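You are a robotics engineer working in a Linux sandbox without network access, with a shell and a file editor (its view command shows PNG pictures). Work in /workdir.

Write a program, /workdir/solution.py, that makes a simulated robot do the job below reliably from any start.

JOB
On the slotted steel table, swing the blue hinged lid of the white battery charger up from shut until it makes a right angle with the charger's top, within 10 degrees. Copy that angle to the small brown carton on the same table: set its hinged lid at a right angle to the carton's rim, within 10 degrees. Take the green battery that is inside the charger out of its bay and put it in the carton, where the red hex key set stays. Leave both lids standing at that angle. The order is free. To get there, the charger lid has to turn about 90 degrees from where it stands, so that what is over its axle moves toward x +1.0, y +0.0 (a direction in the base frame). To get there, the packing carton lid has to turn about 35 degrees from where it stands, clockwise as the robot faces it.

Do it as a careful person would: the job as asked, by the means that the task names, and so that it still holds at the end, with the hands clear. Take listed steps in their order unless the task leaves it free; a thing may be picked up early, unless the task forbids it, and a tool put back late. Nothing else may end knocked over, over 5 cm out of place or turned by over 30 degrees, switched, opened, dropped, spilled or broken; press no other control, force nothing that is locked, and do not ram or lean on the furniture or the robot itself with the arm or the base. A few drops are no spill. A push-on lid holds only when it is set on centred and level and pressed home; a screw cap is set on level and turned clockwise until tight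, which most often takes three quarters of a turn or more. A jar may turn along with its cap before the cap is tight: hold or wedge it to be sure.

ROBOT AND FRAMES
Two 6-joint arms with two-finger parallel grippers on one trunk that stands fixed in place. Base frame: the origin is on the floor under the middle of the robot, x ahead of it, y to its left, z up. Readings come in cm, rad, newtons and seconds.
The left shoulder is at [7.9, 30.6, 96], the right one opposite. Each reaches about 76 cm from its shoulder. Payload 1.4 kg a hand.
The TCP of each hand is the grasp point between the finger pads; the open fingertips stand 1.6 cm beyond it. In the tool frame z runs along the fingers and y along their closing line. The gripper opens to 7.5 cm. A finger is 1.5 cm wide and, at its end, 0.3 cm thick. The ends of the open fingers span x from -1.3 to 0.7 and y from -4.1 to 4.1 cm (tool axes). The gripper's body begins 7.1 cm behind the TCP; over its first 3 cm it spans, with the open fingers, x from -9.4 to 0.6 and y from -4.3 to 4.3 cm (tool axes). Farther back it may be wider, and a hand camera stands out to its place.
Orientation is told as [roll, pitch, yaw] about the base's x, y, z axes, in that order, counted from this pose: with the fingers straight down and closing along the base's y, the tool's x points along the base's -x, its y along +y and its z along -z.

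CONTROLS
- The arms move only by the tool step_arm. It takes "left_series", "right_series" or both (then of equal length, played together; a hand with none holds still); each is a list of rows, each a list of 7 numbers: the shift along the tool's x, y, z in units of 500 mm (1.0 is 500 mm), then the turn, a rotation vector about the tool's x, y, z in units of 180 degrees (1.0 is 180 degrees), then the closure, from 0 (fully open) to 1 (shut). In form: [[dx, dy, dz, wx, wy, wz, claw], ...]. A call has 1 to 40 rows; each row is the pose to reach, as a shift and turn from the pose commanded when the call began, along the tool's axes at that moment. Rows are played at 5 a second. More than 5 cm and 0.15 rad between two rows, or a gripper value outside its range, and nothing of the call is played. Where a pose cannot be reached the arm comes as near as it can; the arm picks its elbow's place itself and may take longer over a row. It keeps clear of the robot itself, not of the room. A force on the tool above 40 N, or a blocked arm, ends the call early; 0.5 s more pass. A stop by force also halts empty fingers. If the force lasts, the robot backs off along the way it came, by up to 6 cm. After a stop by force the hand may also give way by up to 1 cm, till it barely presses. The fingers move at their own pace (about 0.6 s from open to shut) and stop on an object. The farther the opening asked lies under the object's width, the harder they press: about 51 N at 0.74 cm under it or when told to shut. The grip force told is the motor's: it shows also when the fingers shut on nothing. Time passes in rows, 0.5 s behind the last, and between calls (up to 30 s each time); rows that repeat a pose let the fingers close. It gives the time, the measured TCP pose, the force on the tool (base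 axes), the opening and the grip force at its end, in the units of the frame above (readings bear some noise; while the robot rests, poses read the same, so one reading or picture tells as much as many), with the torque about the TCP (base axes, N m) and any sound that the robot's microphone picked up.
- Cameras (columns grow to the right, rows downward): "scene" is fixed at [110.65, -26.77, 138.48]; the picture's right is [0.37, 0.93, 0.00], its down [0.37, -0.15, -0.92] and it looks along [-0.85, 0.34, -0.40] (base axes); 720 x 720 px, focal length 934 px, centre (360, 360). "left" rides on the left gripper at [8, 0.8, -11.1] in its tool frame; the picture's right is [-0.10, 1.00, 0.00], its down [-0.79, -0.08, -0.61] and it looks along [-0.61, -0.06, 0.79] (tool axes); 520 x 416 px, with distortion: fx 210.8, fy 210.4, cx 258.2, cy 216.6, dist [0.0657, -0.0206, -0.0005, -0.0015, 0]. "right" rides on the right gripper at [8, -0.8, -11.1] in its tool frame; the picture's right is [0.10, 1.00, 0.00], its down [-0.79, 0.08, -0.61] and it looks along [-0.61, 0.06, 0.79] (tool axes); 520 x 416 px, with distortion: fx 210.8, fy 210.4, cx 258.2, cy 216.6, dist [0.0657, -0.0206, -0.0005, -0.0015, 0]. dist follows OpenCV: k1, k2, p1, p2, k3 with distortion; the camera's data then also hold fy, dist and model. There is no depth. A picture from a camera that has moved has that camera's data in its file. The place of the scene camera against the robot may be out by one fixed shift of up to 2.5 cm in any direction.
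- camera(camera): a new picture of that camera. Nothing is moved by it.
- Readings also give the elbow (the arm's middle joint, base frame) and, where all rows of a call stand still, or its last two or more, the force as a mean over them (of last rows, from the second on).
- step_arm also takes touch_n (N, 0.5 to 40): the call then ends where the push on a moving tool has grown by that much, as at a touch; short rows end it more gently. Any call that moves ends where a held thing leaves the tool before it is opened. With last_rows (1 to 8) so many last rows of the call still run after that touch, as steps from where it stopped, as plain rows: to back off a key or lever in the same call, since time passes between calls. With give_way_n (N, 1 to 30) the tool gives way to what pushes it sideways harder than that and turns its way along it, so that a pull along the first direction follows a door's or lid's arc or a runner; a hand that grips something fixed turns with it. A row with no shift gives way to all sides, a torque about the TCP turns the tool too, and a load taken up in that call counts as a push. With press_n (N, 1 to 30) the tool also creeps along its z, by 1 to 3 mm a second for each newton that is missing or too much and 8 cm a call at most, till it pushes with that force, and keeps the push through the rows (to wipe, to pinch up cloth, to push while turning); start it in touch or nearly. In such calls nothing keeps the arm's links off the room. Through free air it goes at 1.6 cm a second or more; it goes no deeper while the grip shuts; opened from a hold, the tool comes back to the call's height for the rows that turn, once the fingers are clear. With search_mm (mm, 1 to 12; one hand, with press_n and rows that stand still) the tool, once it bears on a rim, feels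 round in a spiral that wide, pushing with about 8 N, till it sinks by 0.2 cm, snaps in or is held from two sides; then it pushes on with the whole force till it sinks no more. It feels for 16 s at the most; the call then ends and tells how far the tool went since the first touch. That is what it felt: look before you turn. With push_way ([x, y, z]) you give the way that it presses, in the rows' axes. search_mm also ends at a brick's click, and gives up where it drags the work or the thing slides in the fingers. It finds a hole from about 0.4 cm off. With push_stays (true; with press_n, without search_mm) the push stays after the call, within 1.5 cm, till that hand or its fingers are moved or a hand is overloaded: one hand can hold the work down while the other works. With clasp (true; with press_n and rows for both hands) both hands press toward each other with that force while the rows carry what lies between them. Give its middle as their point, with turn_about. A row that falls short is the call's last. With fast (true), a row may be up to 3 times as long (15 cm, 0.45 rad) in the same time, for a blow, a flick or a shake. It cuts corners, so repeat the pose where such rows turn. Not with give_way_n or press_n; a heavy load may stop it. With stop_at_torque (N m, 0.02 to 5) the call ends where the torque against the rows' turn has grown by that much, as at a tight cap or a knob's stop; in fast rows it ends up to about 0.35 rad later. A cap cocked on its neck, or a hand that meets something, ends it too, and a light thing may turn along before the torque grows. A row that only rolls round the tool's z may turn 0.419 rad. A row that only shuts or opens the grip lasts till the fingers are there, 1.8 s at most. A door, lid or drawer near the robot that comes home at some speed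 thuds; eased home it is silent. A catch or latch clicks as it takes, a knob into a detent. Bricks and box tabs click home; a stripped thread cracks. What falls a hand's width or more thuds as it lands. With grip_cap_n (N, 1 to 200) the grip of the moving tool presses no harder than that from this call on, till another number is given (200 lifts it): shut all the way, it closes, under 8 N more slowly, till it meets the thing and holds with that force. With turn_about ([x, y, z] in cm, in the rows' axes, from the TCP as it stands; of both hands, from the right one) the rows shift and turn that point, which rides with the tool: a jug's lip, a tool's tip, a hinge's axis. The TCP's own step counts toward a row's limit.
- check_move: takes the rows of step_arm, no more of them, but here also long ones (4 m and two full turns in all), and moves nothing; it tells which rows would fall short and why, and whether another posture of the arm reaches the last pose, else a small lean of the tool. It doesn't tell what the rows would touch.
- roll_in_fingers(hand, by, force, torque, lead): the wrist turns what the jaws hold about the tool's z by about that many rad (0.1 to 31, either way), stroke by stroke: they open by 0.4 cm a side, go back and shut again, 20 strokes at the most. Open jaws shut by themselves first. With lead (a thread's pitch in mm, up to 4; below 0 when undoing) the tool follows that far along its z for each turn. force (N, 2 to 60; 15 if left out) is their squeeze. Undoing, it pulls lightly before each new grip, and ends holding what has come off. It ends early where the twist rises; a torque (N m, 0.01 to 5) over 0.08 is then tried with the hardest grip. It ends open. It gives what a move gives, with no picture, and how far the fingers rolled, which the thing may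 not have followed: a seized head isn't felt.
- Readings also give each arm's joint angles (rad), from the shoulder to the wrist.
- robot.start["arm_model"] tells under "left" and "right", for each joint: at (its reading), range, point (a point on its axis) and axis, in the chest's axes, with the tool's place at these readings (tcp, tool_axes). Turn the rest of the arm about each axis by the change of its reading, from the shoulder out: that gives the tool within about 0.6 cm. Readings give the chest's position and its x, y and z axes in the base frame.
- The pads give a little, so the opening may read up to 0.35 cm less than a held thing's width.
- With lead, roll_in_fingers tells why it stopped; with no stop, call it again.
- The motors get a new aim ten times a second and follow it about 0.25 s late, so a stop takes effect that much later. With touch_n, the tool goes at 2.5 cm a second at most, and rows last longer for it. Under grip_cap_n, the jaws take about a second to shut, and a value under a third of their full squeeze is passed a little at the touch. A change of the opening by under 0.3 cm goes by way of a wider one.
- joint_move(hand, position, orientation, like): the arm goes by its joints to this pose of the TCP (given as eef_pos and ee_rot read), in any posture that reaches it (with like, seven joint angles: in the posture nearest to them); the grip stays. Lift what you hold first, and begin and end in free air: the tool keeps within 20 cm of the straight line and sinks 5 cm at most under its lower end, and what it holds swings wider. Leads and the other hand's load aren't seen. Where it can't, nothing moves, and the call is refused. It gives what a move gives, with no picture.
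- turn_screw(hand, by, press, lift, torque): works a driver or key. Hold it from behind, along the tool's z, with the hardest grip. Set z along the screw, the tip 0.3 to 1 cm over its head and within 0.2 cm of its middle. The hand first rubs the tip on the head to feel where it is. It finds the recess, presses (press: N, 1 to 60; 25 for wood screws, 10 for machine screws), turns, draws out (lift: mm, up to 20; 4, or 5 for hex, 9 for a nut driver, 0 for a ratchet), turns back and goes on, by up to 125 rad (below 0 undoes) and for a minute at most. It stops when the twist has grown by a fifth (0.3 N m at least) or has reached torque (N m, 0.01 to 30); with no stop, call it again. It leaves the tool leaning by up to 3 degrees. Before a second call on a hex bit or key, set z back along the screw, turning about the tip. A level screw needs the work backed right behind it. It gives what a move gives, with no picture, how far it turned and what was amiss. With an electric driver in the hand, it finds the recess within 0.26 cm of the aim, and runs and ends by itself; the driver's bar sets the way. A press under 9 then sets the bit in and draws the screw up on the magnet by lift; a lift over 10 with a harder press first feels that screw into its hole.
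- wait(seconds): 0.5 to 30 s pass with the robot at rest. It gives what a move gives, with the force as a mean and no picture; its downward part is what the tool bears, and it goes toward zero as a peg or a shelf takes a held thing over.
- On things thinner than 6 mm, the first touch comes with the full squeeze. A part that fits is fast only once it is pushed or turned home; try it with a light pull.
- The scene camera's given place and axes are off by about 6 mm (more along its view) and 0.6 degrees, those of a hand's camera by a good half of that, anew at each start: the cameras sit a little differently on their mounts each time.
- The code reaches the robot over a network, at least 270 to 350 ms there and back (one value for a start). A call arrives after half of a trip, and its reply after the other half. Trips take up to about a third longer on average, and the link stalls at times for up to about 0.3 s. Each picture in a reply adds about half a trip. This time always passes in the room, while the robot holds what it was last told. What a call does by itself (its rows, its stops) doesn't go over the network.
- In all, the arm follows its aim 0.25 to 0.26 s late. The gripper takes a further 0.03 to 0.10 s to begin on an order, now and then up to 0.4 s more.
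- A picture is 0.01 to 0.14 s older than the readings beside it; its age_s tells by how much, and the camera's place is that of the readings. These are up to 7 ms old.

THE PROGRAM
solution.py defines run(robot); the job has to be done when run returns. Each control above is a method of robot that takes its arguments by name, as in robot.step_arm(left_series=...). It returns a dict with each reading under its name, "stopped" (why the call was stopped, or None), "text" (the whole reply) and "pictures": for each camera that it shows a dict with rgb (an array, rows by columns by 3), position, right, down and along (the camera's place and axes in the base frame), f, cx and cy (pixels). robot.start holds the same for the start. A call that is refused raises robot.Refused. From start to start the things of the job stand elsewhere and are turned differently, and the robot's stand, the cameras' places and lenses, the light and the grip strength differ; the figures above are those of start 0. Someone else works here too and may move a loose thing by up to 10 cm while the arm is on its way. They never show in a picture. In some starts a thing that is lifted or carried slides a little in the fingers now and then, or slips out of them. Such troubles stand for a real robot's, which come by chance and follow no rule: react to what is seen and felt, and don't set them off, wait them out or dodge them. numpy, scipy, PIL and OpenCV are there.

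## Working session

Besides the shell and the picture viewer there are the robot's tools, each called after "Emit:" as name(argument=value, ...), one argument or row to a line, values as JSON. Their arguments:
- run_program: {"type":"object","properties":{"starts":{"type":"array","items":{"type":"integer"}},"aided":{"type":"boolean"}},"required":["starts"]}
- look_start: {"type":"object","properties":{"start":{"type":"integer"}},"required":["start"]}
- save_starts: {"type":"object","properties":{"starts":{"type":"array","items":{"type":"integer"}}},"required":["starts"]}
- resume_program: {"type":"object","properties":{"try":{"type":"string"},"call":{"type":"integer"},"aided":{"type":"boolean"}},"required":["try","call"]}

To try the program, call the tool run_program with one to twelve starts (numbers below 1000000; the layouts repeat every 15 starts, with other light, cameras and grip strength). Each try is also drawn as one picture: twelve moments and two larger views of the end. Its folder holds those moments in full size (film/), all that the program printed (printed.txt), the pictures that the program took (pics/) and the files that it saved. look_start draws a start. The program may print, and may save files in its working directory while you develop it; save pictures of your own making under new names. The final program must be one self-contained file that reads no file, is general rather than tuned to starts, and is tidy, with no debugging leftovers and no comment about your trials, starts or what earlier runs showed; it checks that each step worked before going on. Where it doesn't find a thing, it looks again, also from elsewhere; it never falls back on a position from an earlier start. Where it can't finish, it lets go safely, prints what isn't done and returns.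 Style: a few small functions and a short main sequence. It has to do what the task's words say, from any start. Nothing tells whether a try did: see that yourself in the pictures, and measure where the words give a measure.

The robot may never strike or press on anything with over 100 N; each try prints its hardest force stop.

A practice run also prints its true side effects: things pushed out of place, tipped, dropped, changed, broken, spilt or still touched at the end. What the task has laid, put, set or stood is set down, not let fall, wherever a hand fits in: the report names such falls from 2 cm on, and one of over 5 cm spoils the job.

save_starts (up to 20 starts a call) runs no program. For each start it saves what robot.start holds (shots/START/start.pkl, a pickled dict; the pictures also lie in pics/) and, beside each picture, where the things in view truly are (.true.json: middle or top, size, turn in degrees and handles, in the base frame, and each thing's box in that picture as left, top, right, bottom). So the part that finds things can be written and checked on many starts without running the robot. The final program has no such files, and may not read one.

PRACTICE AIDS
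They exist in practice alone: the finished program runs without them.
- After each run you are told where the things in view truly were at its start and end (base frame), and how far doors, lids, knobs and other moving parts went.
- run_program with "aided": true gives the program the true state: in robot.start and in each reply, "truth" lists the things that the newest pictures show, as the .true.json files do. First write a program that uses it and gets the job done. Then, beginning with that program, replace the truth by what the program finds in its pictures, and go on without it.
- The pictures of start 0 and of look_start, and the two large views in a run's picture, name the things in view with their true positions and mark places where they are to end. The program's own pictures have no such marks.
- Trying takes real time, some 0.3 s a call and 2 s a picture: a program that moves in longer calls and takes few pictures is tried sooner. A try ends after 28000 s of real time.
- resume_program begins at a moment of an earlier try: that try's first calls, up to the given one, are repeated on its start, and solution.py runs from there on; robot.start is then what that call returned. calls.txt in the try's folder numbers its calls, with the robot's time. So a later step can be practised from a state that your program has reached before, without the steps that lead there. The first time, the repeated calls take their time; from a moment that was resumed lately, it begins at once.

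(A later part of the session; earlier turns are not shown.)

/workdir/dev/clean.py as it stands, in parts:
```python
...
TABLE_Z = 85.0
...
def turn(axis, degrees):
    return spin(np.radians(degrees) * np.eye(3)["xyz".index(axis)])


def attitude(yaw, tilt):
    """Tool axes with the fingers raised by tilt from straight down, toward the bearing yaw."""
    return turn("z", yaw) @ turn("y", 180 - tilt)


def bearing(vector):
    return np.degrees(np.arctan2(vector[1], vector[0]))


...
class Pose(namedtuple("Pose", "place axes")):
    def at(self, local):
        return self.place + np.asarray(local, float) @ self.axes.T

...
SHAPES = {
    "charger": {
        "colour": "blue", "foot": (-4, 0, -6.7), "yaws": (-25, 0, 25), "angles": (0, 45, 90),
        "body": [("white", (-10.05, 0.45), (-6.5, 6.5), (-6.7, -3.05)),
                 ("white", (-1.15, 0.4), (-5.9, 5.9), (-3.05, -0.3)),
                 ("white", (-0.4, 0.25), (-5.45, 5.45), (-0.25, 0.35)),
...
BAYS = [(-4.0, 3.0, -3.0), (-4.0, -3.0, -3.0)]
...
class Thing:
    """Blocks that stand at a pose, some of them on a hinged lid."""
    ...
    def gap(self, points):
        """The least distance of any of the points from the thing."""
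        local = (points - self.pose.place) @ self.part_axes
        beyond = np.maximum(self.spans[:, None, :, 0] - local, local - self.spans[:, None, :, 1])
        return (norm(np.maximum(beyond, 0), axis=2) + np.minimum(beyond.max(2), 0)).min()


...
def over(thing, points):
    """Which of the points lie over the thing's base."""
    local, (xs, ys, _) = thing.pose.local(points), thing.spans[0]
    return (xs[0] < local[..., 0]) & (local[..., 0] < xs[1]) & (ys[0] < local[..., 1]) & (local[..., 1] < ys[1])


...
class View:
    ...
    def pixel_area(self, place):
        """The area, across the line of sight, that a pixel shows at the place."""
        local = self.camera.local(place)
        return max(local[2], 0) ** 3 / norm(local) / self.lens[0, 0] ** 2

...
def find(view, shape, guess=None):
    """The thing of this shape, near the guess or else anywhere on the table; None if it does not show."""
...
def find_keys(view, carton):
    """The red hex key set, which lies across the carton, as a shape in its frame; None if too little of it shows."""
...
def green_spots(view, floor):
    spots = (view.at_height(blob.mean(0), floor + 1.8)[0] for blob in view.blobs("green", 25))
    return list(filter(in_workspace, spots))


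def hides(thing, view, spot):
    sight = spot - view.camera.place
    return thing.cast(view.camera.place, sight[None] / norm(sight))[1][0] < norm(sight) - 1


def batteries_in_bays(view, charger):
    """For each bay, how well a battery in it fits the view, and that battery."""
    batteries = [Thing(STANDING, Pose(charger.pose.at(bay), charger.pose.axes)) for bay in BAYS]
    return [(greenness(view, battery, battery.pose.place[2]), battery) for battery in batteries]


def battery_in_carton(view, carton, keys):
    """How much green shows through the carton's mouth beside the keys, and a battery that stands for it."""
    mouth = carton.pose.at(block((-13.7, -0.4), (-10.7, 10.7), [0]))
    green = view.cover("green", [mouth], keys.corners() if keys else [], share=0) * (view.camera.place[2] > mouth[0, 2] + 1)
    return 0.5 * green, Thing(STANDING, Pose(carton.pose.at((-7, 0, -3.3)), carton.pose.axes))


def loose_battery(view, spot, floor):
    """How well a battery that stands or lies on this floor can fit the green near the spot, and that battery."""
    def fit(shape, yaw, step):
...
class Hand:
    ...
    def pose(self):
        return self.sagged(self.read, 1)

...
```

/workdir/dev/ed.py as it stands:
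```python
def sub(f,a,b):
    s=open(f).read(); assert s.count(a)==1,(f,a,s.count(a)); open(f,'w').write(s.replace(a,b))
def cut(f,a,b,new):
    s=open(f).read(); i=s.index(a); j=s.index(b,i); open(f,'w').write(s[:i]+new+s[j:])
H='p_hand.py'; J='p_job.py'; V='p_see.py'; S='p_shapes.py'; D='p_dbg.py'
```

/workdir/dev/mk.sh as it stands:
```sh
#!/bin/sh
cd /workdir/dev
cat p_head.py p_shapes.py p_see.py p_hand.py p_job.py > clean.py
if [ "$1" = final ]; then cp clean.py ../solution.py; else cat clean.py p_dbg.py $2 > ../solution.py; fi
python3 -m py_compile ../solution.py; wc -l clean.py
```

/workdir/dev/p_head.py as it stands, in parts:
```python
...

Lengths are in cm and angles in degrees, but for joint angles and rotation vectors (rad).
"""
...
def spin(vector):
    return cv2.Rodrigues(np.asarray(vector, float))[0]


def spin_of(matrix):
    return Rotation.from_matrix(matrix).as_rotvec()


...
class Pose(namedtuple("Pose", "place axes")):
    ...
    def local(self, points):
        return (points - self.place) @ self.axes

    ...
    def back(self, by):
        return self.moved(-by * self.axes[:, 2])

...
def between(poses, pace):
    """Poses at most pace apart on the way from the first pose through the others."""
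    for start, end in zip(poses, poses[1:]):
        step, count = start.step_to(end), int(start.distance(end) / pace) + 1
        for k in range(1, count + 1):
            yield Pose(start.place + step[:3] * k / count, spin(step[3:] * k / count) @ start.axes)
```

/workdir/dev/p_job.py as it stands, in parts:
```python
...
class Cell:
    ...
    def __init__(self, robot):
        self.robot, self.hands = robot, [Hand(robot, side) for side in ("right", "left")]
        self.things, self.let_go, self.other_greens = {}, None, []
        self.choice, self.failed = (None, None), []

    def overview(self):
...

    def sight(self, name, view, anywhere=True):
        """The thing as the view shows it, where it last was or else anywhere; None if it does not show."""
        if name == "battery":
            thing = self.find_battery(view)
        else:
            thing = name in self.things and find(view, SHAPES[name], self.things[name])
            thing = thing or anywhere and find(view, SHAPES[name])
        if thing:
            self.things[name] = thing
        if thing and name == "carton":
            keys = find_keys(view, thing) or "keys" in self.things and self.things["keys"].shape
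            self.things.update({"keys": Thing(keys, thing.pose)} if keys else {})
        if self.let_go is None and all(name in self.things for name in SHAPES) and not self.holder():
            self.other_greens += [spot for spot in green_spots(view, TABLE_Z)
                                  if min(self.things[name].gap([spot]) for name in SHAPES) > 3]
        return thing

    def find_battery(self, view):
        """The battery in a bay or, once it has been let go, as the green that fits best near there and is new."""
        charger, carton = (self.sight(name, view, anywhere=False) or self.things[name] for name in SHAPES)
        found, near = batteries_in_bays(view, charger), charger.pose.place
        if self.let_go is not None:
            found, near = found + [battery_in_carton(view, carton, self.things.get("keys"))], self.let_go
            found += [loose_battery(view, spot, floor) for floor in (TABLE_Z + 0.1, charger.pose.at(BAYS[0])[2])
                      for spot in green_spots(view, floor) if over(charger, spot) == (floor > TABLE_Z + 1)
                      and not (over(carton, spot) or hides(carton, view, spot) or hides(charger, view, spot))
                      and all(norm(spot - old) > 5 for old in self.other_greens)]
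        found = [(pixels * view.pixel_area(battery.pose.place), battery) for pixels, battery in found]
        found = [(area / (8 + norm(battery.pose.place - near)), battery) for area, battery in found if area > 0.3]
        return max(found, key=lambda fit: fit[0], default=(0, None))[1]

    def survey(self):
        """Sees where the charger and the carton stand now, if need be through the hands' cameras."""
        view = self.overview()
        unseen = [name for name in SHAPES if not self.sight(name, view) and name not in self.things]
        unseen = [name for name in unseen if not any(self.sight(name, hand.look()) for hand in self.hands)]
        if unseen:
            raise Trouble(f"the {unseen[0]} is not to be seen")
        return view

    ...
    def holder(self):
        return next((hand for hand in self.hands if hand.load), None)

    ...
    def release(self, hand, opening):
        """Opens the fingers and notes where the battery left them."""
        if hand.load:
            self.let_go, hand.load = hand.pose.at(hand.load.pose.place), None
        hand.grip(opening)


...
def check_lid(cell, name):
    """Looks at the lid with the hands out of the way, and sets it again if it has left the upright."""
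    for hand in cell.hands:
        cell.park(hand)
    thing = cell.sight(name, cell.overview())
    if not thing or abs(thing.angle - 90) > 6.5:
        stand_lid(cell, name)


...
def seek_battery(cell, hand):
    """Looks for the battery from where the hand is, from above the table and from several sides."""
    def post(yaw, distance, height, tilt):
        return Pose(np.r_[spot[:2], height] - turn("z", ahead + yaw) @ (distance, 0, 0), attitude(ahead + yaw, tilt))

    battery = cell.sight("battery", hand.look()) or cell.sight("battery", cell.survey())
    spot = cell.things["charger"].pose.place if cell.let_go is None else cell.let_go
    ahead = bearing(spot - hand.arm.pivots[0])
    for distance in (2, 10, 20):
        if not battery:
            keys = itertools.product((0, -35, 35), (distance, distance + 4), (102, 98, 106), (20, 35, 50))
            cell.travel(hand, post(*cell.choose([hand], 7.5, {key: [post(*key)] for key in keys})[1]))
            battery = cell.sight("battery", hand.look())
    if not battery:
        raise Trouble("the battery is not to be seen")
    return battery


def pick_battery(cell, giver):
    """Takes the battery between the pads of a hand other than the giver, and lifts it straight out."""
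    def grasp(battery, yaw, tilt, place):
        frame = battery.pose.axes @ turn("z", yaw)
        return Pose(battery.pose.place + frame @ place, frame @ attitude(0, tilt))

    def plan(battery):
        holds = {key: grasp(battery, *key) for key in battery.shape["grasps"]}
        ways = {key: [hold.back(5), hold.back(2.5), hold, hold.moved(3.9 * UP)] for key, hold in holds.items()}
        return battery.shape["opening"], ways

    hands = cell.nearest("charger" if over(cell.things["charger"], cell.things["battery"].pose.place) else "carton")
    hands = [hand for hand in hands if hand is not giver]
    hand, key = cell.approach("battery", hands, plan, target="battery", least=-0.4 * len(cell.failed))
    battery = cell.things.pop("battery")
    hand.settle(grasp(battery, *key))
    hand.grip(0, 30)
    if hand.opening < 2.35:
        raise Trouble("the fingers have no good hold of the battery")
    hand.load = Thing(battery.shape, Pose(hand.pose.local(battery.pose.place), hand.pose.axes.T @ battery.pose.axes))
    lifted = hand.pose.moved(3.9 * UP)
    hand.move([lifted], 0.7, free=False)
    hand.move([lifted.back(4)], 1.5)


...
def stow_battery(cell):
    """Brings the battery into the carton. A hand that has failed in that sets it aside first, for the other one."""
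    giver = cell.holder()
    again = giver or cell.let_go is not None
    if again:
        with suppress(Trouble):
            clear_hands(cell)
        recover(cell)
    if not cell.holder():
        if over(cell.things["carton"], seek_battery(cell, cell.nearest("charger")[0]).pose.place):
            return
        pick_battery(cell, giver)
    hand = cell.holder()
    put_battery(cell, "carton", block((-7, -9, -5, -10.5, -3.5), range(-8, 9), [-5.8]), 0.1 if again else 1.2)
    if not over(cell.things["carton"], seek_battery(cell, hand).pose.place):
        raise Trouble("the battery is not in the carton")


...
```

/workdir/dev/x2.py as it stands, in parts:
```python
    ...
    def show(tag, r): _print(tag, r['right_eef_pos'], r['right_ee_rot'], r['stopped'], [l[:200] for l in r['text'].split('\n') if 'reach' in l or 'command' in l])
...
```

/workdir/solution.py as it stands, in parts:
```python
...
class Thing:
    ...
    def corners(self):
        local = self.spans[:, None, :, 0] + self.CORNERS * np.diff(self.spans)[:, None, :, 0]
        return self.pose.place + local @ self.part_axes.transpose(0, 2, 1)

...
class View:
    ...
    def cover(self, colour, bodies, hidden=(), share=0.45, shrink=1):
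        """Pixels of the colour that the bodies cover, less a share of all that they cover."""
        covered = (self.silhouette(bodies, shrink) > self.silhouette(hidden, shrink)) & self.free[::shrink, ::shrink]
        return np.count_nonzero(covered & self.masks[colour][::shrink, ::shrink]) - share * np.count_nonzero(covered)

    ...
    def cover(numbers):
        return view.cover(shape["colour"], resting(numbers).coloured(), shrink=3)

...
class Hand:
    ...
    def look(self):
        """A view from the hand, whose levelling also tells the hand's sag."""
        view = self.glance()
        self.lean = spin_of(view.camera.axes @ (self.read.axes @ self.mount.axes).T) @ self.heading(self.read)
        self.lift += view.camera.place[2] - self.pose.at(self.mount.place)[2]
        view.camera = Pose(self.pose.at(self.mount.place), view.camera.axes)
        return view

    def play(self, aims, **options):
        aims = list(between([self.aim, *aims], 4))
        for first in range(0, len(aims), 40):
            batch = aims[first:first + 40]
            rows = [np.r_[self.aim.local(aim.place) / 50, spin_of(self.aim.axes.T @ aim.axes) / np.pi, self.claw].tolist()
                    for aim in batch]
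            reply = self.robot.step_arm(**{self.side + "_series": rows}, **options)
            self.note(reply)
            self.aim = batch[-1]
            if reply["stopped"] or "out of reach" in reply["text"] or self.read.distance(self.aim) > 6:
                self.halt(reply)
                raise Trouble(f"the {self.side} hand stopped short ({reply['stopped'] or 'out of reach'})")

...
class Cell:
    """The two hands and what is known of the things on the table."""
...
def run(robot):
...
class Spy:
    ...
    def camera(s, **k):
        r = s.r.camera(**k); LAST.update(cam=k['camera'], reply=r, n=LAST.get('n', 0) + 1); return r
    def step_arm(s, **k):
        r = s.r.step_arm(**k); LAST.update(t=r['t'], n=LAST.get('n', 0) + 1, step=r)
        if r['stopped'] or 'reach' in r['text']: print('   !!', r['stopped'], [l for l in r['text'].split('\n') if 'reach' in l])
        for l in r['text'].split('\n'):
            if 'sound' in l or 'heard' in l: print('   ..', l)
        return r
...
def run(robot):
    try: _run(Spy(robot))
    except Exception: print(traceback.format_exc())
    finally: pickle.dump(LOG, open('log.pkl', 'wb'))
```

```bash
cd /workdir/dev; python3 - <<'E'
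from ed import *
sub(J, '''        self.things, self.let_go, self.other_greens = {}, None, []
        self.choice, self.failed = (None, None), []
''', '''        self.things, self.keys = {}, None
        self.handled_at, self.other_greens = None, []
        self.choice, self.failed = (None, None), []
''')
cut(J, '    def sight(self, name', '    def survey(self)', '''    def sight(self, name, view, anywhere=True):
        """The thing as the view shows it, where it last was or else anywhere; None if it does not show."""
        if name == "battery":
            thing = self.find_battery(view)
        else:
            thing = find(view, SHAPES[name], self.things[name]) if name in self.things else None
            if anywhere and not thing:
                thing = find(view, SHAPES[name])
        if thing:
            self.things[name] = thing
        if thing and name == "carton":
            self.keys = find_keys(view, thing) or self.keys
            self.things.update({"keys": Thing(self.keys, thing.pose)} if self.keys else {})
        if self.handled_at is None and self.things.keys() - {"keys"} == SHAPES.keys():
            self.other_greens += [spot for spot in green_spots(view, TABLE_Z)
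                                  if min(self.things[name].gap([spot]) for name in SHAPES) > 3]
        return thing

    def trail(self):
        """Where the battery was last gripped or let go; before that, the charger."""
        return self.things["charger"].pose.place if self.handled_at is None else self.handled_at

    def find_battery(self, view):
        """The battery in a bay or, once it may have left it, the new green that fits best and lies near its trail."""
        charger, carton = (self.sight(name, view, anywhere=False) or self.things[name] for name in SHAPES)
        found = batteries_in_bays(view, charger)
        if self.handled_at is not None or self.failed:
            found += [battery_in_carton(view, carton, self.things.get("keys"))]
            found += [loose_battery(view, spot, floor) for floor in (TABLE_Z + 0.1, charger.pose.at(BAYS[0])[2])
                      for spot in green_spots(view, floor) if over(charger, spot) == (floor > TABLE_Z + 1)
                      and not (over(carton, spot) or hides(carton, view, spot) or hides(charger, view, spot))
                      and all(norm(spot - old) > 5 for old in self.other_greens)]
        found = [(pixels * view.pixel_area(fit.pose.place), fit) for pixels, fit in found]
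        found = [(area / (8 + norm(fit.pose.place - self.trail())), fit) for area, fit in found if area > 0.3]
        return max(found, key=lambda scored: scored[0], default=(0, None))[1]

''')
sub(J, "self.let_go, hand.load = hand.pose.at", "self.handled_at, hand.load = hand.pose.at")
sub(J, '''        return Pose(np.r_[spot[:2], height] - turn("z", ahead + yaw) @ (distance, 0, 0), attitude(ahead + yaw, tilt))''',
 '''        place = np.r_[cell.trail()[:2], height] - turn("z", ahead + yaw) @ (distance, 0, 0)
        return Pose(place, attitude(ahead + yaw, tilt))''')
sub(J, '''    spot = cell.things["charger"].pose.place if cell.let_go is None else cell.let_go
    ahead = bearing(spot - hand.arm.pivots[0])
''', '''    ahead = bearing(cell.trail() - hand.arm.pivots[0])
''')
sub(J, '''    battery = cell.things.pop("battery")
''', '''    battery = cell.things.pop("battery")
    cell.handled_at = battery.pose.place
''')
sub(J, '''    giver = cell.holder()
    again = giver or cell.let_go is not None
''', '''    giver, again = cell.holder(), bool(cell.failed)
''')
sub(J, '''    for hand in cell.hands:
        with suppress(Trouble):
            if hand.load:''', '''    for hand in cell.hands:
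        with suppress(Trouble, cell.robot.Refused):
            if hand.load:''')
E
grep -n let_go *.py | grep -v "^old\|^clean" | head; ./mk.sh dev; awk 'length>120{print FILENAME": "FNR": "length": "$0}' p_head.py p_shapes.py p_see.py p_hand.py p_job.py; python3 -m pyflakes clean.py 2>/dev/null; sed -n '/^def seek_battery/,$p' p_job.py
```

```text
sim.py:27:        ch=s.things['charger']; s.things[name]=Thing(STANDING,Pose(ch.pose.at(BAYS[0]) if s.let_go is None else s.let_go.pose.place,ch.pose.axes)); return s.things[name]
1021 clean.py
p_see.py: 269: 124:     green = view.cover("green", [mouth], keys.corners() if keys else [], share=0) * (view.camera.place[2] > mouth[0, 2] + 1)
p_hand.py: 44: 124:         self.pivots, self.tool = pivots + chest, Pose(model["tcp"] + chest, spin(spin_of(np.transpose(model["tool_axes"]))))
p_hand.py: 131: 122:             rows = [np.r_[self.aim.local(aim.place) / 50, spin_of(self.aim.axes.T @ aim.axes) / np.pi, self.claw].tolist()
p_job.py: 63: 122:         """How far points of the hand would be from the table, the trunk, the other hand and all things but its target."""
p_job.py: 92: 121:         """The hand and the key of the way that suit best; earlier ones are preferred, and those that have not failed."""
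p_job.py: 174: 121:                for yaw in (0, -15, 15, -28, 28, -40, 40) for tilt in (73, 68, 79) for off in (10, 5) for end in (1, -1)],
def seek_battery(cell, hand):
    """Looks for the battery from where the hand is, from above the table and from several sides."""
    def post(yaw, distance, height, tilt):
        place = np.r_[cell.trail()[:2], height] - turn("z", ahead + yaw) @ (distance, 0, 0)
        return Pose(place, attitude(ahead + yaw, tilt))

    battery = cell.sight("battery", hand.look()) or cell.sight("battery", cell.survey())
    ahead = bearing(cell.trail() - hand.arm.pivots[0])
    for distance in (2, 10, 20):
        if not battery:
            keys = itertools.product((0, -35, 35), (distance, distance + 4), (102, 98, 106), (20, 35, 50))
            cell.travel(hand, post(*cell.choose([hand], 7.5, {key: [post(*key)] for key in keys})[1]))
            battery = cell.sight("battery", hand.look())
    if not battery:
        raise Trouble("the battery is not to be seen")
    return battery


def pick_battery(cell, giver):
    """Takes the battery between the pads of a hand other than the giver, and lifts it straight out."""
    def grasp(battery, yaw, tilt, place):
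        frame = battery.pose.axes @ turn("z", yaw)
        return Pose(battery.pose.place + frame @ place, frame @ attitude(0, tilt))

    def plan(battery):
        holds = {key: grasp(battery, *key) for key in battery.shape["grasps"]}
        ways = {key: [hold.back(5), hold.back(2.5), hold, hold.moved(3.9 * UP)] for key, hold in holds.items()}
        return battery.shape["opening"], ways

    hands = cell.nearest("charger" if over(cell.things["charger"], cell.things["battery"].pose.place) else "carton")
    hands = [hand for hand in hands if hand is not giver]
    hand, key = cell.approach("battery", hands, plan, target="battery", least=-0.4 * len(cell.failed))
    battery = cell.things.pop("battery")
    cell.handled_at = battery.pose.place
    hand.settle(grasp(battery, *key))
    hand.grip(0, 30)
    if hand.opening < 2.35:
        raise Trouble("the fingers have no good hold of the battery")
    hand.load = Thing(battery.shape, Pose(hand.pose.local(battery.pose.place), hand.pose.axes.T @ battery.pose.axes))
    lifted = hand.pose.moved(3.9 * UP)
    hand.move([lifted], 0.7, free=False)
    hand.move([lifted.back(4)], 1.5)


def put_battery(cell, name, spots, least):
    """Sets the battery down on the best of the spots, given in a thing's frame, that leave the hand that least room."""
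    def resting(thing, tilt, yaw, spot):
        axes = attitude(bearing(thing.pose.at(spots[0]) - hand.arm.pivots[0]) + yaw, tilt)
        middle, lowest = axes @ hand.load.pose.place, (hand.carried()[0] @ axes[2]).min()
        return Pose(thing.pose.at(spot) - np.r_[middle[:2], lowest], axes)

    def plan(thing):
        free = [tuple(spot) for spot in spots if cell.room(hand, thing.pose.at([spot]) + 3.5 * UP) > 2.9]
        keys = itertools.product(tilts, (0, -15, 15, -30, 30, -45, 45, -60, 60), free)
        return hand.opening + 1.8, {key: [resting(thing, *key).moved(by * UP) for by in (8, 3, 0)] for key in keys}

    cell.survey()
    hand = cell.holder()
    held = np.degrees(np.arccos(min(1, -hand.load.pose.axes[2, 2])))
    tilts = (held, held - 7, held - 13) if hand.load.shape is STANDING else (held, 30, 15, 45)
    _, key = cell.approach(name, [hand], plan, least=least)
    goal = resting(cell.things[name], *key)
    hand.move([goal.moved(0.8 * UP)], 1.0)
    hand.move([goal.moved(-0.15 * UP)], 0.3, free=False)
    cell.release(hand, hand.opening + 1.8)
    hand.move([goal.moved(7.5 * UP)], 1.2)


def stow_battery(cell):
    """Brings the battery into the carton. A hand that has failed in that sets it aside first, for the other one."""
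    giver, again = cell.holder(), bool(cell.failed)
    if again:
        with suppress(Trouble):
            clear_hands(cell)
        recover(cell)
    if not cell.holder():
        if over(cell.things["carton"], seek_battery(cell, cell.nearest("charger")[0]).pose.place):
            return
        pick_battery(cell, giver)
    hand = cell.holder()
    put_battery(cell, "carton", block((-7, -9, -5, -10.5, -3.5), range(-8, 9), [-5.8]), 0.1 if again else 1.2)
    if not over(cell.things["carton"], seek_battery(cell, hand).pose.place):
        raise Trouble("the battery is not in the carton")


def clear_hands(cell):
    """Sets a battery that is still held on the table by the charger, where both hands reach, and parks the hands."""
    cell.survey()
    if cell.holder():
        xs = (-10, -13, -7) if cell.holder().load.shape is STANDING else (-15,)
        ys = -np.sign(cell.things["charger"].pose.place[1]) * np.array([17, 14, 20, 11, 8, 5])
        put_battery(cell, "charger", block(xs, ys, [-6.7]), 0.1)
    for hand in cell.hands:
        cell.park(hand)


# ---------------------------------------------------------------- the job

def recover(cell):
    """Opens the hands that hold no battery and draws them back."""
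    for hand in cell.hands:
        with suppress(Trouble, cell.robot.Refused):
            if hand.load:
                hand.grip(0, 30)
            if hand.claw > 0.1 and not (hand.load and hand.opening > 2):
                cell.release(hand, min(7.5, hand.opening + 2.5))
                hand.move([hand.pose.back(4)], 1.0)
                hand.grip(7.5)
            elif not hand.load:
                cell.park(hand)


def attempt(cell, step, *arguments, tries=4):
    """Does a step, again after each trouble; tells whether it worked."""
    cell.failed.clear()
    for _ in range(tries):
        try:
            step(cell, *arguments)
            return True
        except (Trouble, cell.robot.Refused) as trouble:
            print(f"{step.__name__}: {trouble}")
            cell.failed.append(cell.choice)
            recover(cell)
    return False


def run(robot):
    cell = Cell(robot)
    opened = attempt(cell, clear_hands) and attempt(cell, stand_lid, "charger")
    stowed = opened and attempt(cell, stow_battery, tries=7)
    attempt(cell, clear_hands)
    attempt(cell, stand_lid, "carton")
    done = {f"standing the {name}'s lid upright": attempt(cell, check_lid, name, tries=2) for name in SHAPES}
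    done["putting the battery in the carton"] = stowed
    done["clearing the hands"] = attempt(cell, clear_hands)
    for part in done:
        print("Done:" if done[part] else "Not done:", part)
```

```bash
cd /workdir/dev; python3 - <<'E'
from ed import *
sub(V, '''    green = view.cover("green", [mouth], keys.corners() if keys else [], share=0) * (view.camera.place[2] > mouth[0, 2] + 1)
    return 0.5 * green, Thing(''', '''    from_above = view.camera.place[2] > mouth[0, 2] + 1
    green = view.cover("green", [mouth], keys.corners() if keys else [], share=0) if from_above else 0
    return 0.5 * green, Thing(''')
sub(H, '''        self.pivots, self.tool = pivots + chest, Pose(model["tcp"] + chest, spin(spin_of(np.transpose(model["tool_axes"]))))
''', '''        self.pivots = pivots + chest
        self.tool = Pose(model["tcp"] + chest, spin(spin_of(np.transpose(model["tool_axes"]))))
''')
sub(H, '''        aims = list(between([self.aim, *aims], 4))
        for first in range(0, len(aims), 40):
            batch = aims[first:first + 40]
            rows = [np.r_[self.aim.local(aim.place) / 50, spin_of(self.aim.axes.T @ aim.axes) / np.pi, self.claw].tolist()
                    for aim in batch]
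            reply = self.robot.step_arm(**{self.side + "_series": rows}, **options)
''', '''        """Commands the arm through these poses as the motors count them."""
        def row(aim):
            return np.r_[self.aim.local(aim.place) / 50, spin_of(self.aim.axes.T @ aim.axes) / np.pi, self.claw]

        aims = list(between([self.aim, *aims], 4))
        for first in range(0, len(aims), 40):
            batch = aims[first:first + 40]
            reply = self.robot.step_arm(**{self.side + "_series": [row(aim).tolist() for aim in batch]}, **options)
''')
sub(J, '"""How far points of the hand would be from the table, the trunk, the other hand and all things but its target."""', '"""How far points of the hand are from the table, the trunk, the other hand and all things but its target."""')
sub(J, '"""The hand and the key of the way that suit best; earlier ones are preferred, and those that have not failed."""', '"""The hand and the key of the way that suit best, preferring earlier ones and those that have not failed."""')
sub(J, '''               for yaw in (0, -15, 15, -28, 28, -40, 40) for tilt in (73, 68, 79) for off in (10, 5) for end in (1, -1)],''',
'''               for yaw in (0, -15, 15, -28, 28, -40, 40) for tilt in (73, 68, 79)
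               for off in (10, 5) for end in (1, -1)],''')
sub('p_head.py', '''Lengths are in cm and angles''', '''Block models of the things are laid on the pictures to find them. The table's slots show how the cameras, and so the
soft arms, really stand. Each hold is the one with the most room and reach, and each step is checked by a new look.

Lengths are in cm and angles''')
sub(J, '''def run(robot):
    cell = Cell(robot)
''', '''def run(robot):
    """The carton's lid comes last, since it leaves the hands more room while it leans back."""
    cell = Cell(robot)
''')
E
./mk.sh final; awk 'length>120{print FNR": "length}' ../solution.py; grep -n -i "trial\|start [0-9]\|debug\|pickle\|open(" ../solution.py; python3 -c "import pyflakes" 2>&1 | tail -1; cp ../solution.py final_v1.py
```

```text
1030 clean.py
ModuleNotFoundError: No module named 'pyflakes'
```

Emit:
run_program(
  starts=[1013,1014,1015,1016,1017,1018,1019,1020,1021,1022],
)

```text
start 1013: the program ran to its end; ended at 326 s after 110 calls; force stops 0; side effects: none; picture: runs/028_start1013/film.png
truly, at the start (base frame, cm): charger lid middle [61.0, -22.0, 91.2], turned to 0.1 degrees (shut 0.0, open 105.0); packing carton lid middle [55.4, 21.5, 97.6], turned to 125.0 degrees (shut 0.0, open 125.0); packing carton middle [55.8, 10.1, 88.0], turned 2.0 degrees; battery charger middle [60.2, -22.0, 88.2], turned -90.0 degrees; hex key set middle [52.3, 10.0, 86.7], turned -88.0 degrees; battery charger cord middle [72.9, -25.9, 86.5]; alkaline battery middle [74.3, 15.8, 87.9], turned -140.0 degrees; alkaline battery middle [74.3, 10.1, 87.9], turned -115.0 degrees; battery charger plug middle [82.9, -30.0, 87.1], turned -90.0 degrees; battery tray middle [79.5, 13.0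, 85.8], turned -88.0 degrees; rechargeable battery middle [79.5, 9.9, 87.9], turned -65.0 degrees
truly, at the end (base frame, cm): charger lid middle [64.4, -22.0, 95.8], turned to 91.6 degrees (shut 0.0, open 105.0); packing carton lid middle [55.6, 17.0, 98.9], turned to 90.4 degrees (shut 0.0, open 125.0); rechargeable battery middle [55.7, 10.6, 87.8], turned -66.0 degrees; packing carton middle [55.8, 10.1, 88.0], turned 2.0 degrees; second sprung charger contact middle [64.7, -25.0, 95.8], slid to -0.0 (shut 0.0, open 0.2); battery charger middle [60.2, -22.0, 88.2], turned -90.0 degrees; hex key set middle [52.3, 10.0, 86.7], turned -88.0 degrees; first sprung charger contact middle [64.7, -19.0, 95.8], slid to -0.0 (shut 0.0, open 0.2)
truly, parts that move: charger lid turns from 0 (shut) to 105 (open) degrees: 0.1 at the start, 0.1 to 91.6 on the way, 91.6 at the end; packing carton lid turns from 0 (shut) to 125 (open) degrees: 125 at the start, 90.4 to 125 on the way, 90.4 at the end; second sprung charger contact slides from 0 (shut) to 2 (open) mm: -0 at the start, -0 to -0 on the way, -0 at the end; first sprung charger contact slides from 0 (shut) to 2 (open) mm: -0 at the start, -0 to -0 on the way, -0 at the end
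stow_battery: there is no room or reach for the hand
Done: standing the charger's lid upright
Done: standing the carton's lid upright
Done: putting the battery in the carton
Done: clearing the hands

start 1014: the program ran to its end; ended at 210 s after 74 calls; force stops 0; side effects: none; picture: runs/028_start1014/film.png
truly, at the start (base frame, cm): charger lid middle [61.0, -27.0, 91.2], turned to 0.1 degrees (shut 0.0, open 105.0); packing carton lid middle [54.8, 3.3, 97.6], turned to 125.0 degrees (shut 0.0, open 125.0); packing carton middle [53.6, -8.0, 88.0], turned -6.0 degrees; battery charger middle [60.2, -27.0, 88.2], turned -90.0 degrees; hex key set middle [50.1, -7.6, 86.7], turned -96.0 degrees; battery charger cord middle [72.9, -30.9, 86.5]; alkaline battery middle [74.3, 10.8, 87.9], turned -140.0 degrees; alkaline battery middle [74.3, 5.1, 87.9], turned -115.0 degrees
truly, at the end (base frame, cm): charger lid middle [64.3, -27.1, 95.8], turned to 89.4 degrees (shut 0.0, open 105.0); packing carton lid middle [54.4, -0.8, 98.9], turned to 92.2 degrees (shut 0.0, open 125.0); rechargeable battery middle [57.1, -8.9, 87.8], turned -38.0 degrees; packing carton middle [53.6, -8.0, 88.0], turned -6.0 degrees; battery charger middle [60.2, -27.1, 88.2], turned -89.0 degrees; second sprung charger contact middle [64.6, -30.0, 95.7], slid to -0.0 (shut 0.0, open 0.2); first sprung charger contact middle [64.5, -24.1, 95.7], slid to -0.0 (shut 0.0, open 0.2); hex key set middle [50.1, -7.6, 86.7], turned -96.0 degrees; battery charger cord middle [72.8, -30.9, 86.5]
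truly, parts that move: charger lid turns from 0 (shut) to 105 (open) degrees: 0.1 at the start, 0.1 to 89.5 on the way, 89.4 at the end; packing carton lid turns from 0 (shut) to 125 (open) degrees: 125 at the start, 92.2 to 125 on the way, 92.2 at the end; second sprung charger contact slides from 0 (shut) to 2 (open) mm: -0 at the start, -0 to -0 on the way, -0 at the end; first sprung charger contact slides from 0 (shut) to 2 (open) mm: -0 at the start, -0 to -0 on the way, -0 at the end
Done: standing the charger's lid upright
Done: standing the carton's lid upright
Done: putting the battery in the carton
Done: clearing the hands

start 1015: the program ran to its end; ended at 247 s after 71 calls; force stops 0; side effects: none; picture: runs/028_start1015/film.png
truly, at the start (base frame, cm): charger lid middle [61.0, -17.0, 91.2], turned to 0.1 degrees (shut 0.0, open 105.0); packing carton lid middle [58.3, 22.6, 97.6], turned to 125.0 degrees (shut 0.0, open 125.0); packing carton middle [53.7, 12.2, 88.0], turned -24.0 degrees; battery charger middle [60.2, -17.0, 88.2], turned -90.0 degrees; hex key set middle [50.5, 13.6, 86.7], turned -114.0 degrees; battery charger cord middle [72.9, -20.9, 86.5]; battery charger plug middle [82.9, -25.0, 87.1], turned -90.0 degrees; alkaline battery middle [74.3, 20.8, 87.9], turned -140.0 degrees
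truly, at the end (base frame, cm): charger lid middle [64.4, -17.0, 95.8], turned to 90.3 degrees (shut 0.0, open 105.0); packing carton lid middle [56.5, 18.5, 98.9], turned to 89.9 degrees (shut 0.0, open 125.0); rechargeable battery middle [56.9, 12.7, 87.8], turned -39.0 degrees; packing carton middle [53.7, 12.2, 88.0], turned -24.0 degrees; hex key set middle [50.5, 13.6, 86.7], turned -114.0 degrees; second sprung charger contact middle [64.6, -20.0, 95.8], slid to -0.0 (shut 0.0, open 0.2); battery charger middle [60.2, -17.0, 88.2], turned -91.0 degrees; first sprung charger contact middle [64.7, -14.0, 95.8], slid to -0.0 (shut 0.0, open 0.2); battery charger cord middle [72.8, -21.0, 86.5]
truly, parts that move: charger lid turns from 0 (shut) to 105 (open) degrees: 0.1 at the start, 0.1 to 90.4 on the way, 90.3 at the end; packing carton lid turns from 0 (shut) to 125 (open) degrees: 125 at the start, 89.9 to 125 on the way, 89.9 at the end; second sprung charger contact slides from 0 (shut) to 2 (open) mm: -0 at the start, -0 to -0 on the way, -0 at the end; first sprung charger contact slides from 0 (shut) to 2 (open) mm: -0 at the start, -0 to -0 on the way, -0 at the end
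Done: standing the charger's lid upright
Done: standing the carton's lid upright
Done: putting the battery in the carton
Done: clearing the hands

start 1016: the program ran to its end; ended at 179 s after 66 calls; force stops 0; side effects: none; picture: runs/028_start1016/film.png
truly, at the start (base frame, cm): charger lid middle [56.0, -22.0, 91.2], turned to 0.1 degrees (shut 0.0, open 105.0); packing carton lid middle [60.8, 4.9, 97.6], turned to 125.0 degrees (shut 0.0, open 125.0); packing carton middle [49.5, 3.4, 88.0], turned -82.0 degrees; battery charger middle [55.2, -22.0, 88.2], turned -90.0 degrees; hex key set middle [49.0, 6.9, 86.7], turned -172.0 degrees; alkaline battery middle [69.3, 10.1, 87.9], turned -115.0 degrees; battery tray middle [74.5, 13.0, 85.8], turned -88.0 degrees; rechargeable battery middle [74.5, 9.9, 87.9], turned -65.0 degrees; zinc carbon battery middle [79.7, 9.7, 87.9], turned -15.0 degrees
truly, at the end (base frame, cm): charger lid middle [59.4, -22.0, 95.8], turned to 90.0 degrees (shut 0.0, open 105.0); packing carton lid middle [56.6, 4.3, 98.9], turned to 92.1 degrees (shut 0.0, open 125.0); rechargeable battery middle [51.6, -0.6, 87.8], turned -75.0 degrees; packing carton middle [49.5, 3.4, 88.0], turned -82.0 degrees; second sprung charger contact middle [59.7, -25.0, 95.8], slid to -0.0 (shut 0.0, open 0.2); battery charger middle [55.2, -22.0, 88.2], turned -90.0 degrees; first sprung charger contact middle [59.7, -19.0, 95.8], slid to -0.0 (shut 0.0, open 0.2); hex key set middle [49.0, 6.8, 86.7], turned -172.0 degrees; battery charger cord middle [67.9, -25.9, 86.5]
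truly, parts that move: charger lid turns from 0 (shut) to 105 (open) degrees: 0.1 at the start, 0.1 to 90.1 on the way, 90 at the end; packing carton lid turns from 0 (shut) to 125 (open) degrees: 125 at the start, 92.1 to 125 on the way, 92.1 at the end; first sprung charger contact slides from 0 (shut) to 2 (open) mm: -0 at the start, -0 to -0 on the way, -0 at the end; second sprung charger contact slides from 0 (shut) to 2 (open) mm: -0 at the start, -0 to -0 on the way, -0 at the end; limit switch roller lever turns from 0 (shut) to 9 (open) degrees: -0 at the start, -0 to -0 on the way, -0 at the end
Done: standing the charger's lid upright
Done: standing the carton's lid upright
Done: putting the battery in the carton
Done: clearing the hands

start 1017: the simulator could not run this start; take another

start 1018: the program ran to its end; ended at 183 s after 65 calls; force stops 0; side effects: none; picture: runs/028_start1018/film.png
truly, at the start (base frame, cm): charger lid middle [56.0, -22.0, 91.2], turned to 0.1 degrees (shut 0.0, open 105.0); packing carton lid middle [51.1, 19.4, 97.6], turned to 125.0 degrees (shut 0.0, open 125.0); packing carton middle [47.3, 8.7, 88.0], turned -20.0 degrees; battery charger middle [55.2, -22.0, 88.2], turned -90.0 degrees; hex key set middle [44.0, 9.9, 86.7], turned -110.0 degrees; battery charger cord middle [67.9, -25.9, 86.5]; alkaline battery middle [69.3, 15.8, 87.9], turned -140.0 degrees; alkaline battery middle [69.3, 10.1, 87.9], turned -115.0 degrees; battery charger plug middle [77.9, -30.0, 87.1], turned -90.0 degrees; battery tray middle [74.5, 13.0, 85.8], turned -88.0 degrees; rechargeable battery middle [74.5, 9.9, 87.9], turned -65.0 degrees; alkaline battery middle [79.7, 15.4,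 87.9], turned -40.0 degrees
truly, at the end (base frame, cm): charger lid middle [59.5, -22.0, 95.8], turned to 90.8 degrees (shut 0.0, open 105.0); packing carton lid middle [50.0, 15.4, 98.9], turned to 92.1 degrees (shut 0.0, open 125.0); rechargeable battery middle [52.1, 9.1, 87.8], turned -40.0 degrees; packing carton middle [47.5, 8.7, 88.0], turned -20.0 degrees; second sprung charger contact middle [59.7, -25.0, 95.8], slid to -0.0 (shut 0.0, open 0.2); battery charger middle [55.2, -22.0, 88.2], turned -90.0 degrees; first sprung charger contact middle [59.7, -19.0, 95.8], slid to -0.0 (shut 0.0, open 0.2); hex key set middle [44.2, 9.9, 86.7], turned -110.0 degrees; battery charger cord middle [67.8, -25.9, 86.5]
truly, parts that move: charger lid turns from 0 (shut) to 105 (open) degrees: 0.1 at the start, -0 to 90.9 on the way, 90.8 at the end; packing carton lid turns from 0 (shut) to 125 (open) degrees: 125 at the start, 92.1 to 125 on the way, 92.1 at the end; first sprung charger contact slides from 0 (shut) to 2 (open) mm: -0 at the start, -0 to -0 on the way, -0 at the end; second sprung charger contact slides from 0 (shut) to 2 (open) mm: -0 at the start, -0 to -0 on the way, -0 at the end
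Done: standing the charger's lid upright
Done: standing the carton's lid upright
Done: putting the battery in the carton
Done: clearing the hands

start 1019: the program ran to its end; ended at 224 s after 79 calls; force stops 0; side effects: none; picture: runs/028_start1019/film.png
truly, at the start (base frame, cm): charger lid middle [61.0, -27.0, 91.2], turned to 0.1 degrees (shut 0.0, open 105.0); packing carton lid middle [55.5, 18.0, 97.6], turned to 125.0 degrees (shut 0.0, open 125.0); packing carton middle [51.1, 7.5, 88.0], turned -23.0 degrees; battery charger middle [60.2, -27.0, 88.2], turned -90.0 degrees; hex key set middle [47.9, 8.9, 86.7], turned -113.0 degrees; alkaline battery middle [74.3, 10.8, 87.9], turned -140.0 degrees; alkaline battery middle [74.3, 5.1, 87.9], turned -115.0 degrees
truly, at the end (base frame, cm): charger lid middle [64.3, -27.0, 95.8], turned to 89.3 degrees (shut 0.0, open 105.0); packing carton lid middle [53.8, 13.9, 98.9], turned to 90.3 degrees (shut 0.0, open 125.0); rechargeable battery middle [55.4, 7.3, 87.8], turned -41.0 degrees; packing carton middle [51.1, 7.5, 88.0], turned -23.0 degrees; second sprung charger contact middle [64.6, -30.0, 95.7], slid to -0.0 (shut 0.0, open 0.2); battery charger middle [60.2, -27.0, 88.2], turned -90.0 degrees; first sprung charger contact middle [64.6, -24.0, 95.7], slid to -0.0 (shut 0.0, open 0.2); hex key set middle [47.9, 8.8, 86.7], turned -113.0 degrees; battery charger cord middle [72.8, -30.9, 86.5]
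truly, parts that move: charger lid turns from 0 (shut) to 105 (open) degrees: 0.1 at the start, 0.1 to 89.3 on the way, 89.3 at the end; packing carton lid turns from 0 (shut) to 125 (open) degrees: 125 at the start, 90.3 to 125 on the way, 90.3 at the end; first sprung charger contact slides from 0 (shut) to 2 (open) mm: -0 at the start, -0 to -0 on the way, -0 at the end; second sprung charger contact slides from 0 (shut) to 2 (open) mm: -0 at the start, -0 to -0 on the way, -0 at the end
Done: standing the charger's lid upright
Done: standing the carton's lid upright
Done: putting the battery in the carton
Done: clearing the hands

start 1020: the program ran to its end; ended at 442 s after 127 calls; force stops 0; side effects: none; picture: runs/028_start1020/film.png
truly, at the start (base frame, cm): charger lid middle [56.0, -17.0, 91.2], turned to 0.1 degrees (shut 0.0, open 105.0); packing carton lid middle [43.0, 23.1, 97.6], turned to 125.0 degrees (shut 0.0, open 125.0); packing carton middle [48.6, 13.2, 88.0], turned 30.0 degrees; battery charger middle [55.2, -17.0, 88.2], turned -90.0 degrees; battery charger cord middle [67.9, -20.9, 86.5]; hex key set middle [45.6, 11.5, 86.7], turned -60.0 degrees; alkaline battery middle [69.3, 20.8, 87.9], turned -140.0 degrees; alkaline battery middle [69.3, 15.1, 87.9], turned -115.0 degrees; battery tray middle [74.5, 18.0, 85.8], turned -88.0 degrees; limit switch roller lever middle [79.3, 56.6, 87.6], turned to -0.0 degrees (shut 0.0, open 9.0); rechargeable battery middle [74.5, 14.9, 87.9], turned -65.0 degrees
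truly, at the end (base frame, cm): charger lid middle [59.5, -17.0, 95.8], turned to 91.0 degrees (shut 0.0, open 105.0); packing carton lid middle [45.2, 19.2, 98.9], turned to 90.1 degrees (shut 0.0, open 125.0); rechargeable battery middle [52.6, 15.8, 86.6], turned -149.0 degrees; packing carton middle [48.6, 13.2, 88.0], turned 30.0 degrees; hex key set middle [45.6, 11.5, 86.7], turned -60.0 degrees; second sprung charger contact middle [59.7, -20.0, 95.8], slid to -0.0 (shut 0.0, open 0.2); battery charger middle [55.2, -17.0, 88.2], turned -90.0 degrees; first sprung charger contact middle [59.7, -14.0, 95.8], slid to -0.0 (shut 0.0, open 0.2); battery charger cord middle [67.8, -21.0, 86.5]; alkaline battery middle [69.3, 20.8, 87.9], turned -140.0 degrees; alkaline battery middle [69.3, 15.1, 87.9], turned -115.0 degrees
truly, parts that move: charger lid turns from 0 (shut) to 105 (open) degrees: 0.1 at the start, 0.1 to 105 on the way, 91 at the end; packing carton lid turns from 0 (shut) to 125 (open) degrees: 125 at the start, 90.1 to 125 on the way, 90.1 at the end; limit switch roller lever turns from 0 (shut) to 9 (open) degrees: -0 at the start, -0 to -0 on the way, -0 at the end; first sprung charger contact slides from 0 (shut) to 2 (open) mm: -0 at the start, -0 to -0 on the way, -0 at the end; second sprung charger contact slides from 0 (shut) to 2 (open) mm: -0 at the start, -0 to -0 on the way, -0 at the end
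stow_battery: the right hand stopped short (stopped in row 6 (right hand): the held thing left the tool; the commanded pose is now the measured one)
stow_battery: there is no room or reach for the hand
stow_battery: the right hand stopped short (stopped in row 6 (right hand): the held thing left the tool; the commanded pose is now the measured one)
stow_battery: the left hand does not find the battery
Done: standing the charger's lid upright
Done: standing the carton's lid upright
Done: putting the battery in the carton
Done: clearing the hands

start 1021: the program ran to its end; ended at 204 s after 75 calls; force stops 0; side effects: none; picture: runs/028_start1021/film.png
truly, at the start (base frame, cm): charger lid middle [51.0, -22.0, 91.2], turned to 0.1 degrees (shut 0.0, open 105.0); packing carton lid middle [45.8, 12.5, 97.6], turned to 125.0 degrees (shut 0.0, open 125.0); packing carton middle [42.0, 1.8, 88.0], turned -19.0 degrees; battery charger middle [50.2, -22.0, 88.2], turned -90.0 degrees; hex key set middle [38.7, 3.0, 86.7], turned -109.0 degrees; alkaline battery middle [64.3, 10.1, 87.9], turned -115.0 degrees; battery tray middle [69.5, 13.0, 85.8], turned -88.0 degrees; rechargeable battery middle [69.5, 9.9, 87.9], turned -65.0 degrees; alkaline battery middle [74.7, 15.4, 87.9], turned -40.0 degrees; zinc carbon battery middle [74.7, 9.7, 87.9], turned -15.0 degrees; limit switch roller lever middle [74.3, 51.6, 87.6], turned to -0.0 degrees (shut 0.0, open 9.0); optical fibre middle [80.0, 44.8, 91.0]
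truly, at the end (base frame, cm): charger lid middle [54.4, -22.0, 95.8], turned to 90.4 degrees (shut 0.0, open 105.0); packing carton lid middle [44.4, 8.5, 98.9], turned to 91.7 degrees (shut 0.0, open 125.0); rechargeable battery middle [47.2, 1.7, 87.8], turned -42.0 degrees; packing carton middle [42.0, 1.8, 88.0], turned -19.0 degrees; second sprung charger contact middle [54.6, -25.0, 95.8], slid to -0.0 (shut 0.0, open 0.2); battery charger middle [50.2, -22.0, 88.2], turned -90.0 degrees; first sprung charger contact middle [54.7, -19.0, 95.8], slid to -0.0 (shut 0.0, open 0.2); battery charger cord middle [62.8, -25.9, 86.5]; hex key set middle [38.7, 3.0, 86.7], turned -109.0 degrees; alkaline battery middle [64.3, 15.8, 87.9], turned -140.0 degrees; battery charger plug middle [72.9, -30.0, 87.1], turned -90.0 degrees; alkaline battery middle [64.3, 10.1, 87.9], turned -115.0 degrees
truly, parts that move: charger lid turns from 0 (shut) to 105 (open) degrees: 0.1 at the start, 0.1 to 90.4 on the way, 90.4 at the end; packing carton lid turns from 0 (shut) to 125 (open) degrees: 125 at the start, 91.7 to 125 on the way, 91.7 at the end; limit switch roller lever turns from 0 (shut) to 9 (open) degrees: -0 at the start, -0 to -0 on the way, -0 at the end; second sprung charger contact slides from 0 (shut) to 2 (open) mm: -0 at the start, -0 to -0 on the way, -0 at the end; first sprung charger contact slides from 0 (shut) to 2 (open) mm: -0 at the start, -0 to -0 on the way, -0 at the end
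Done: standing the charger's lid upright
Done: standing the carton's lid upright
Done: putting the battery in the carton
Done: clearing the hands

start 1022: the program ran to its end; ended at 279 s after 96 calls; force stops 0; side effects: none; picture: runs/028_start1022/film.png
truly, at the start (base frame, cm): charger lid middle [56.0, -17.0, 91.2], turned to 0.1 degrees (shut 0.0, open 105.0); packing carton lid middle [49.6, 29.1, 97.6], turned to 125.0 degrees (shut 0.0, open 125.0); packing carton middle [50.5, 17.7, 88.0], turned 4.0 degrees; battery charger middle [55.2, -17.0, 88.2], turned -90.0 degrees; hex key set middle [47.0, 17.4, 86.7], turned -86.0 degrees; alkaline battery middle [69.3, 20.8, 87.9], turned -140.0 degrees; alkaline battery middle [69.3, 15.1, 87.9], turned -115.0 degrees; battery tray middle [74.5, 18.0, 85.8], turned -88.0 degrees; limit switch roller lever middle [79.3, 56.6, 87.6], turned to -0.0 degrees (shut 0.0, open 9.0); rechargeable battery middle [74.5, 14.9, 87.9], turned -65.0 degrees
truly, at the end (base frame, cm): charger lid middle [59.3, -17.0, 95.8], turned to 89.1 degrees (shut 0.0, open 105.0); packing carton lid middle [50.0, 24.9, 98.9], turned to 92.4 degrees (shut 0.0, open 125.0); rechargeable battery middle [57.7, 18.3, 87.8], turned -52.0 degrees; packing carton middle [50.6, 17.7, 88.0], turned 4.0 degrees; hex key set middle [47.1, 17.4, 86.7], turned -86.0 degrees; second sprung charger contact middle [59.5, -20.0, 95.7], slid to -0.0 (shut 0.0, open 0.2); battery charger middle [55.1, -16.9, 88.2], turned -91.0 degrees; first sprung charger contact middle [59.6, -14.0, 95.7], slid to -0.0 (shut 0.0, open 0.2); battery charger cord middle [67.8, -21.0, 86.5]; alkaline battery middle [69.3, 20.8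, 87.9], turned -140.0 degrees; alkaline battery middle [69.3, 15.1, 87.9], turned -115.0 degrees
truly, parts that move: charger lid turns from 0 (shut) to 105 (open) degrees: 0.1 at the start, 0.1 to 89.1 on the way, 89.1 at the end; packing carton lid turns from 0 (shut) to 125 (open) degrees: 125 at the start, 92.4 to 125 on the way, 92.4 at the end; limit switch roller lever turns from 0 (shut) to 9 (open) degrees: -0 at the start, -0 to -0 on the way, -0 at the end; second sprung charger contact slides from 0 (shut) to 2 (open) mm: -0 at the start, -0 to -0 on the way, -0 at the end; first sprung charger contact slides from 0 (shut) to 2 (open) mm: -0 at the start, -0 to -0 on the way, -0 at the end
stow_battery: there is no room or reach for the hand
Done: standing the charger's lid upright
Done: standing the carton's lid upright
Done: putting the battery in the carton
Done: clearing the hands
```

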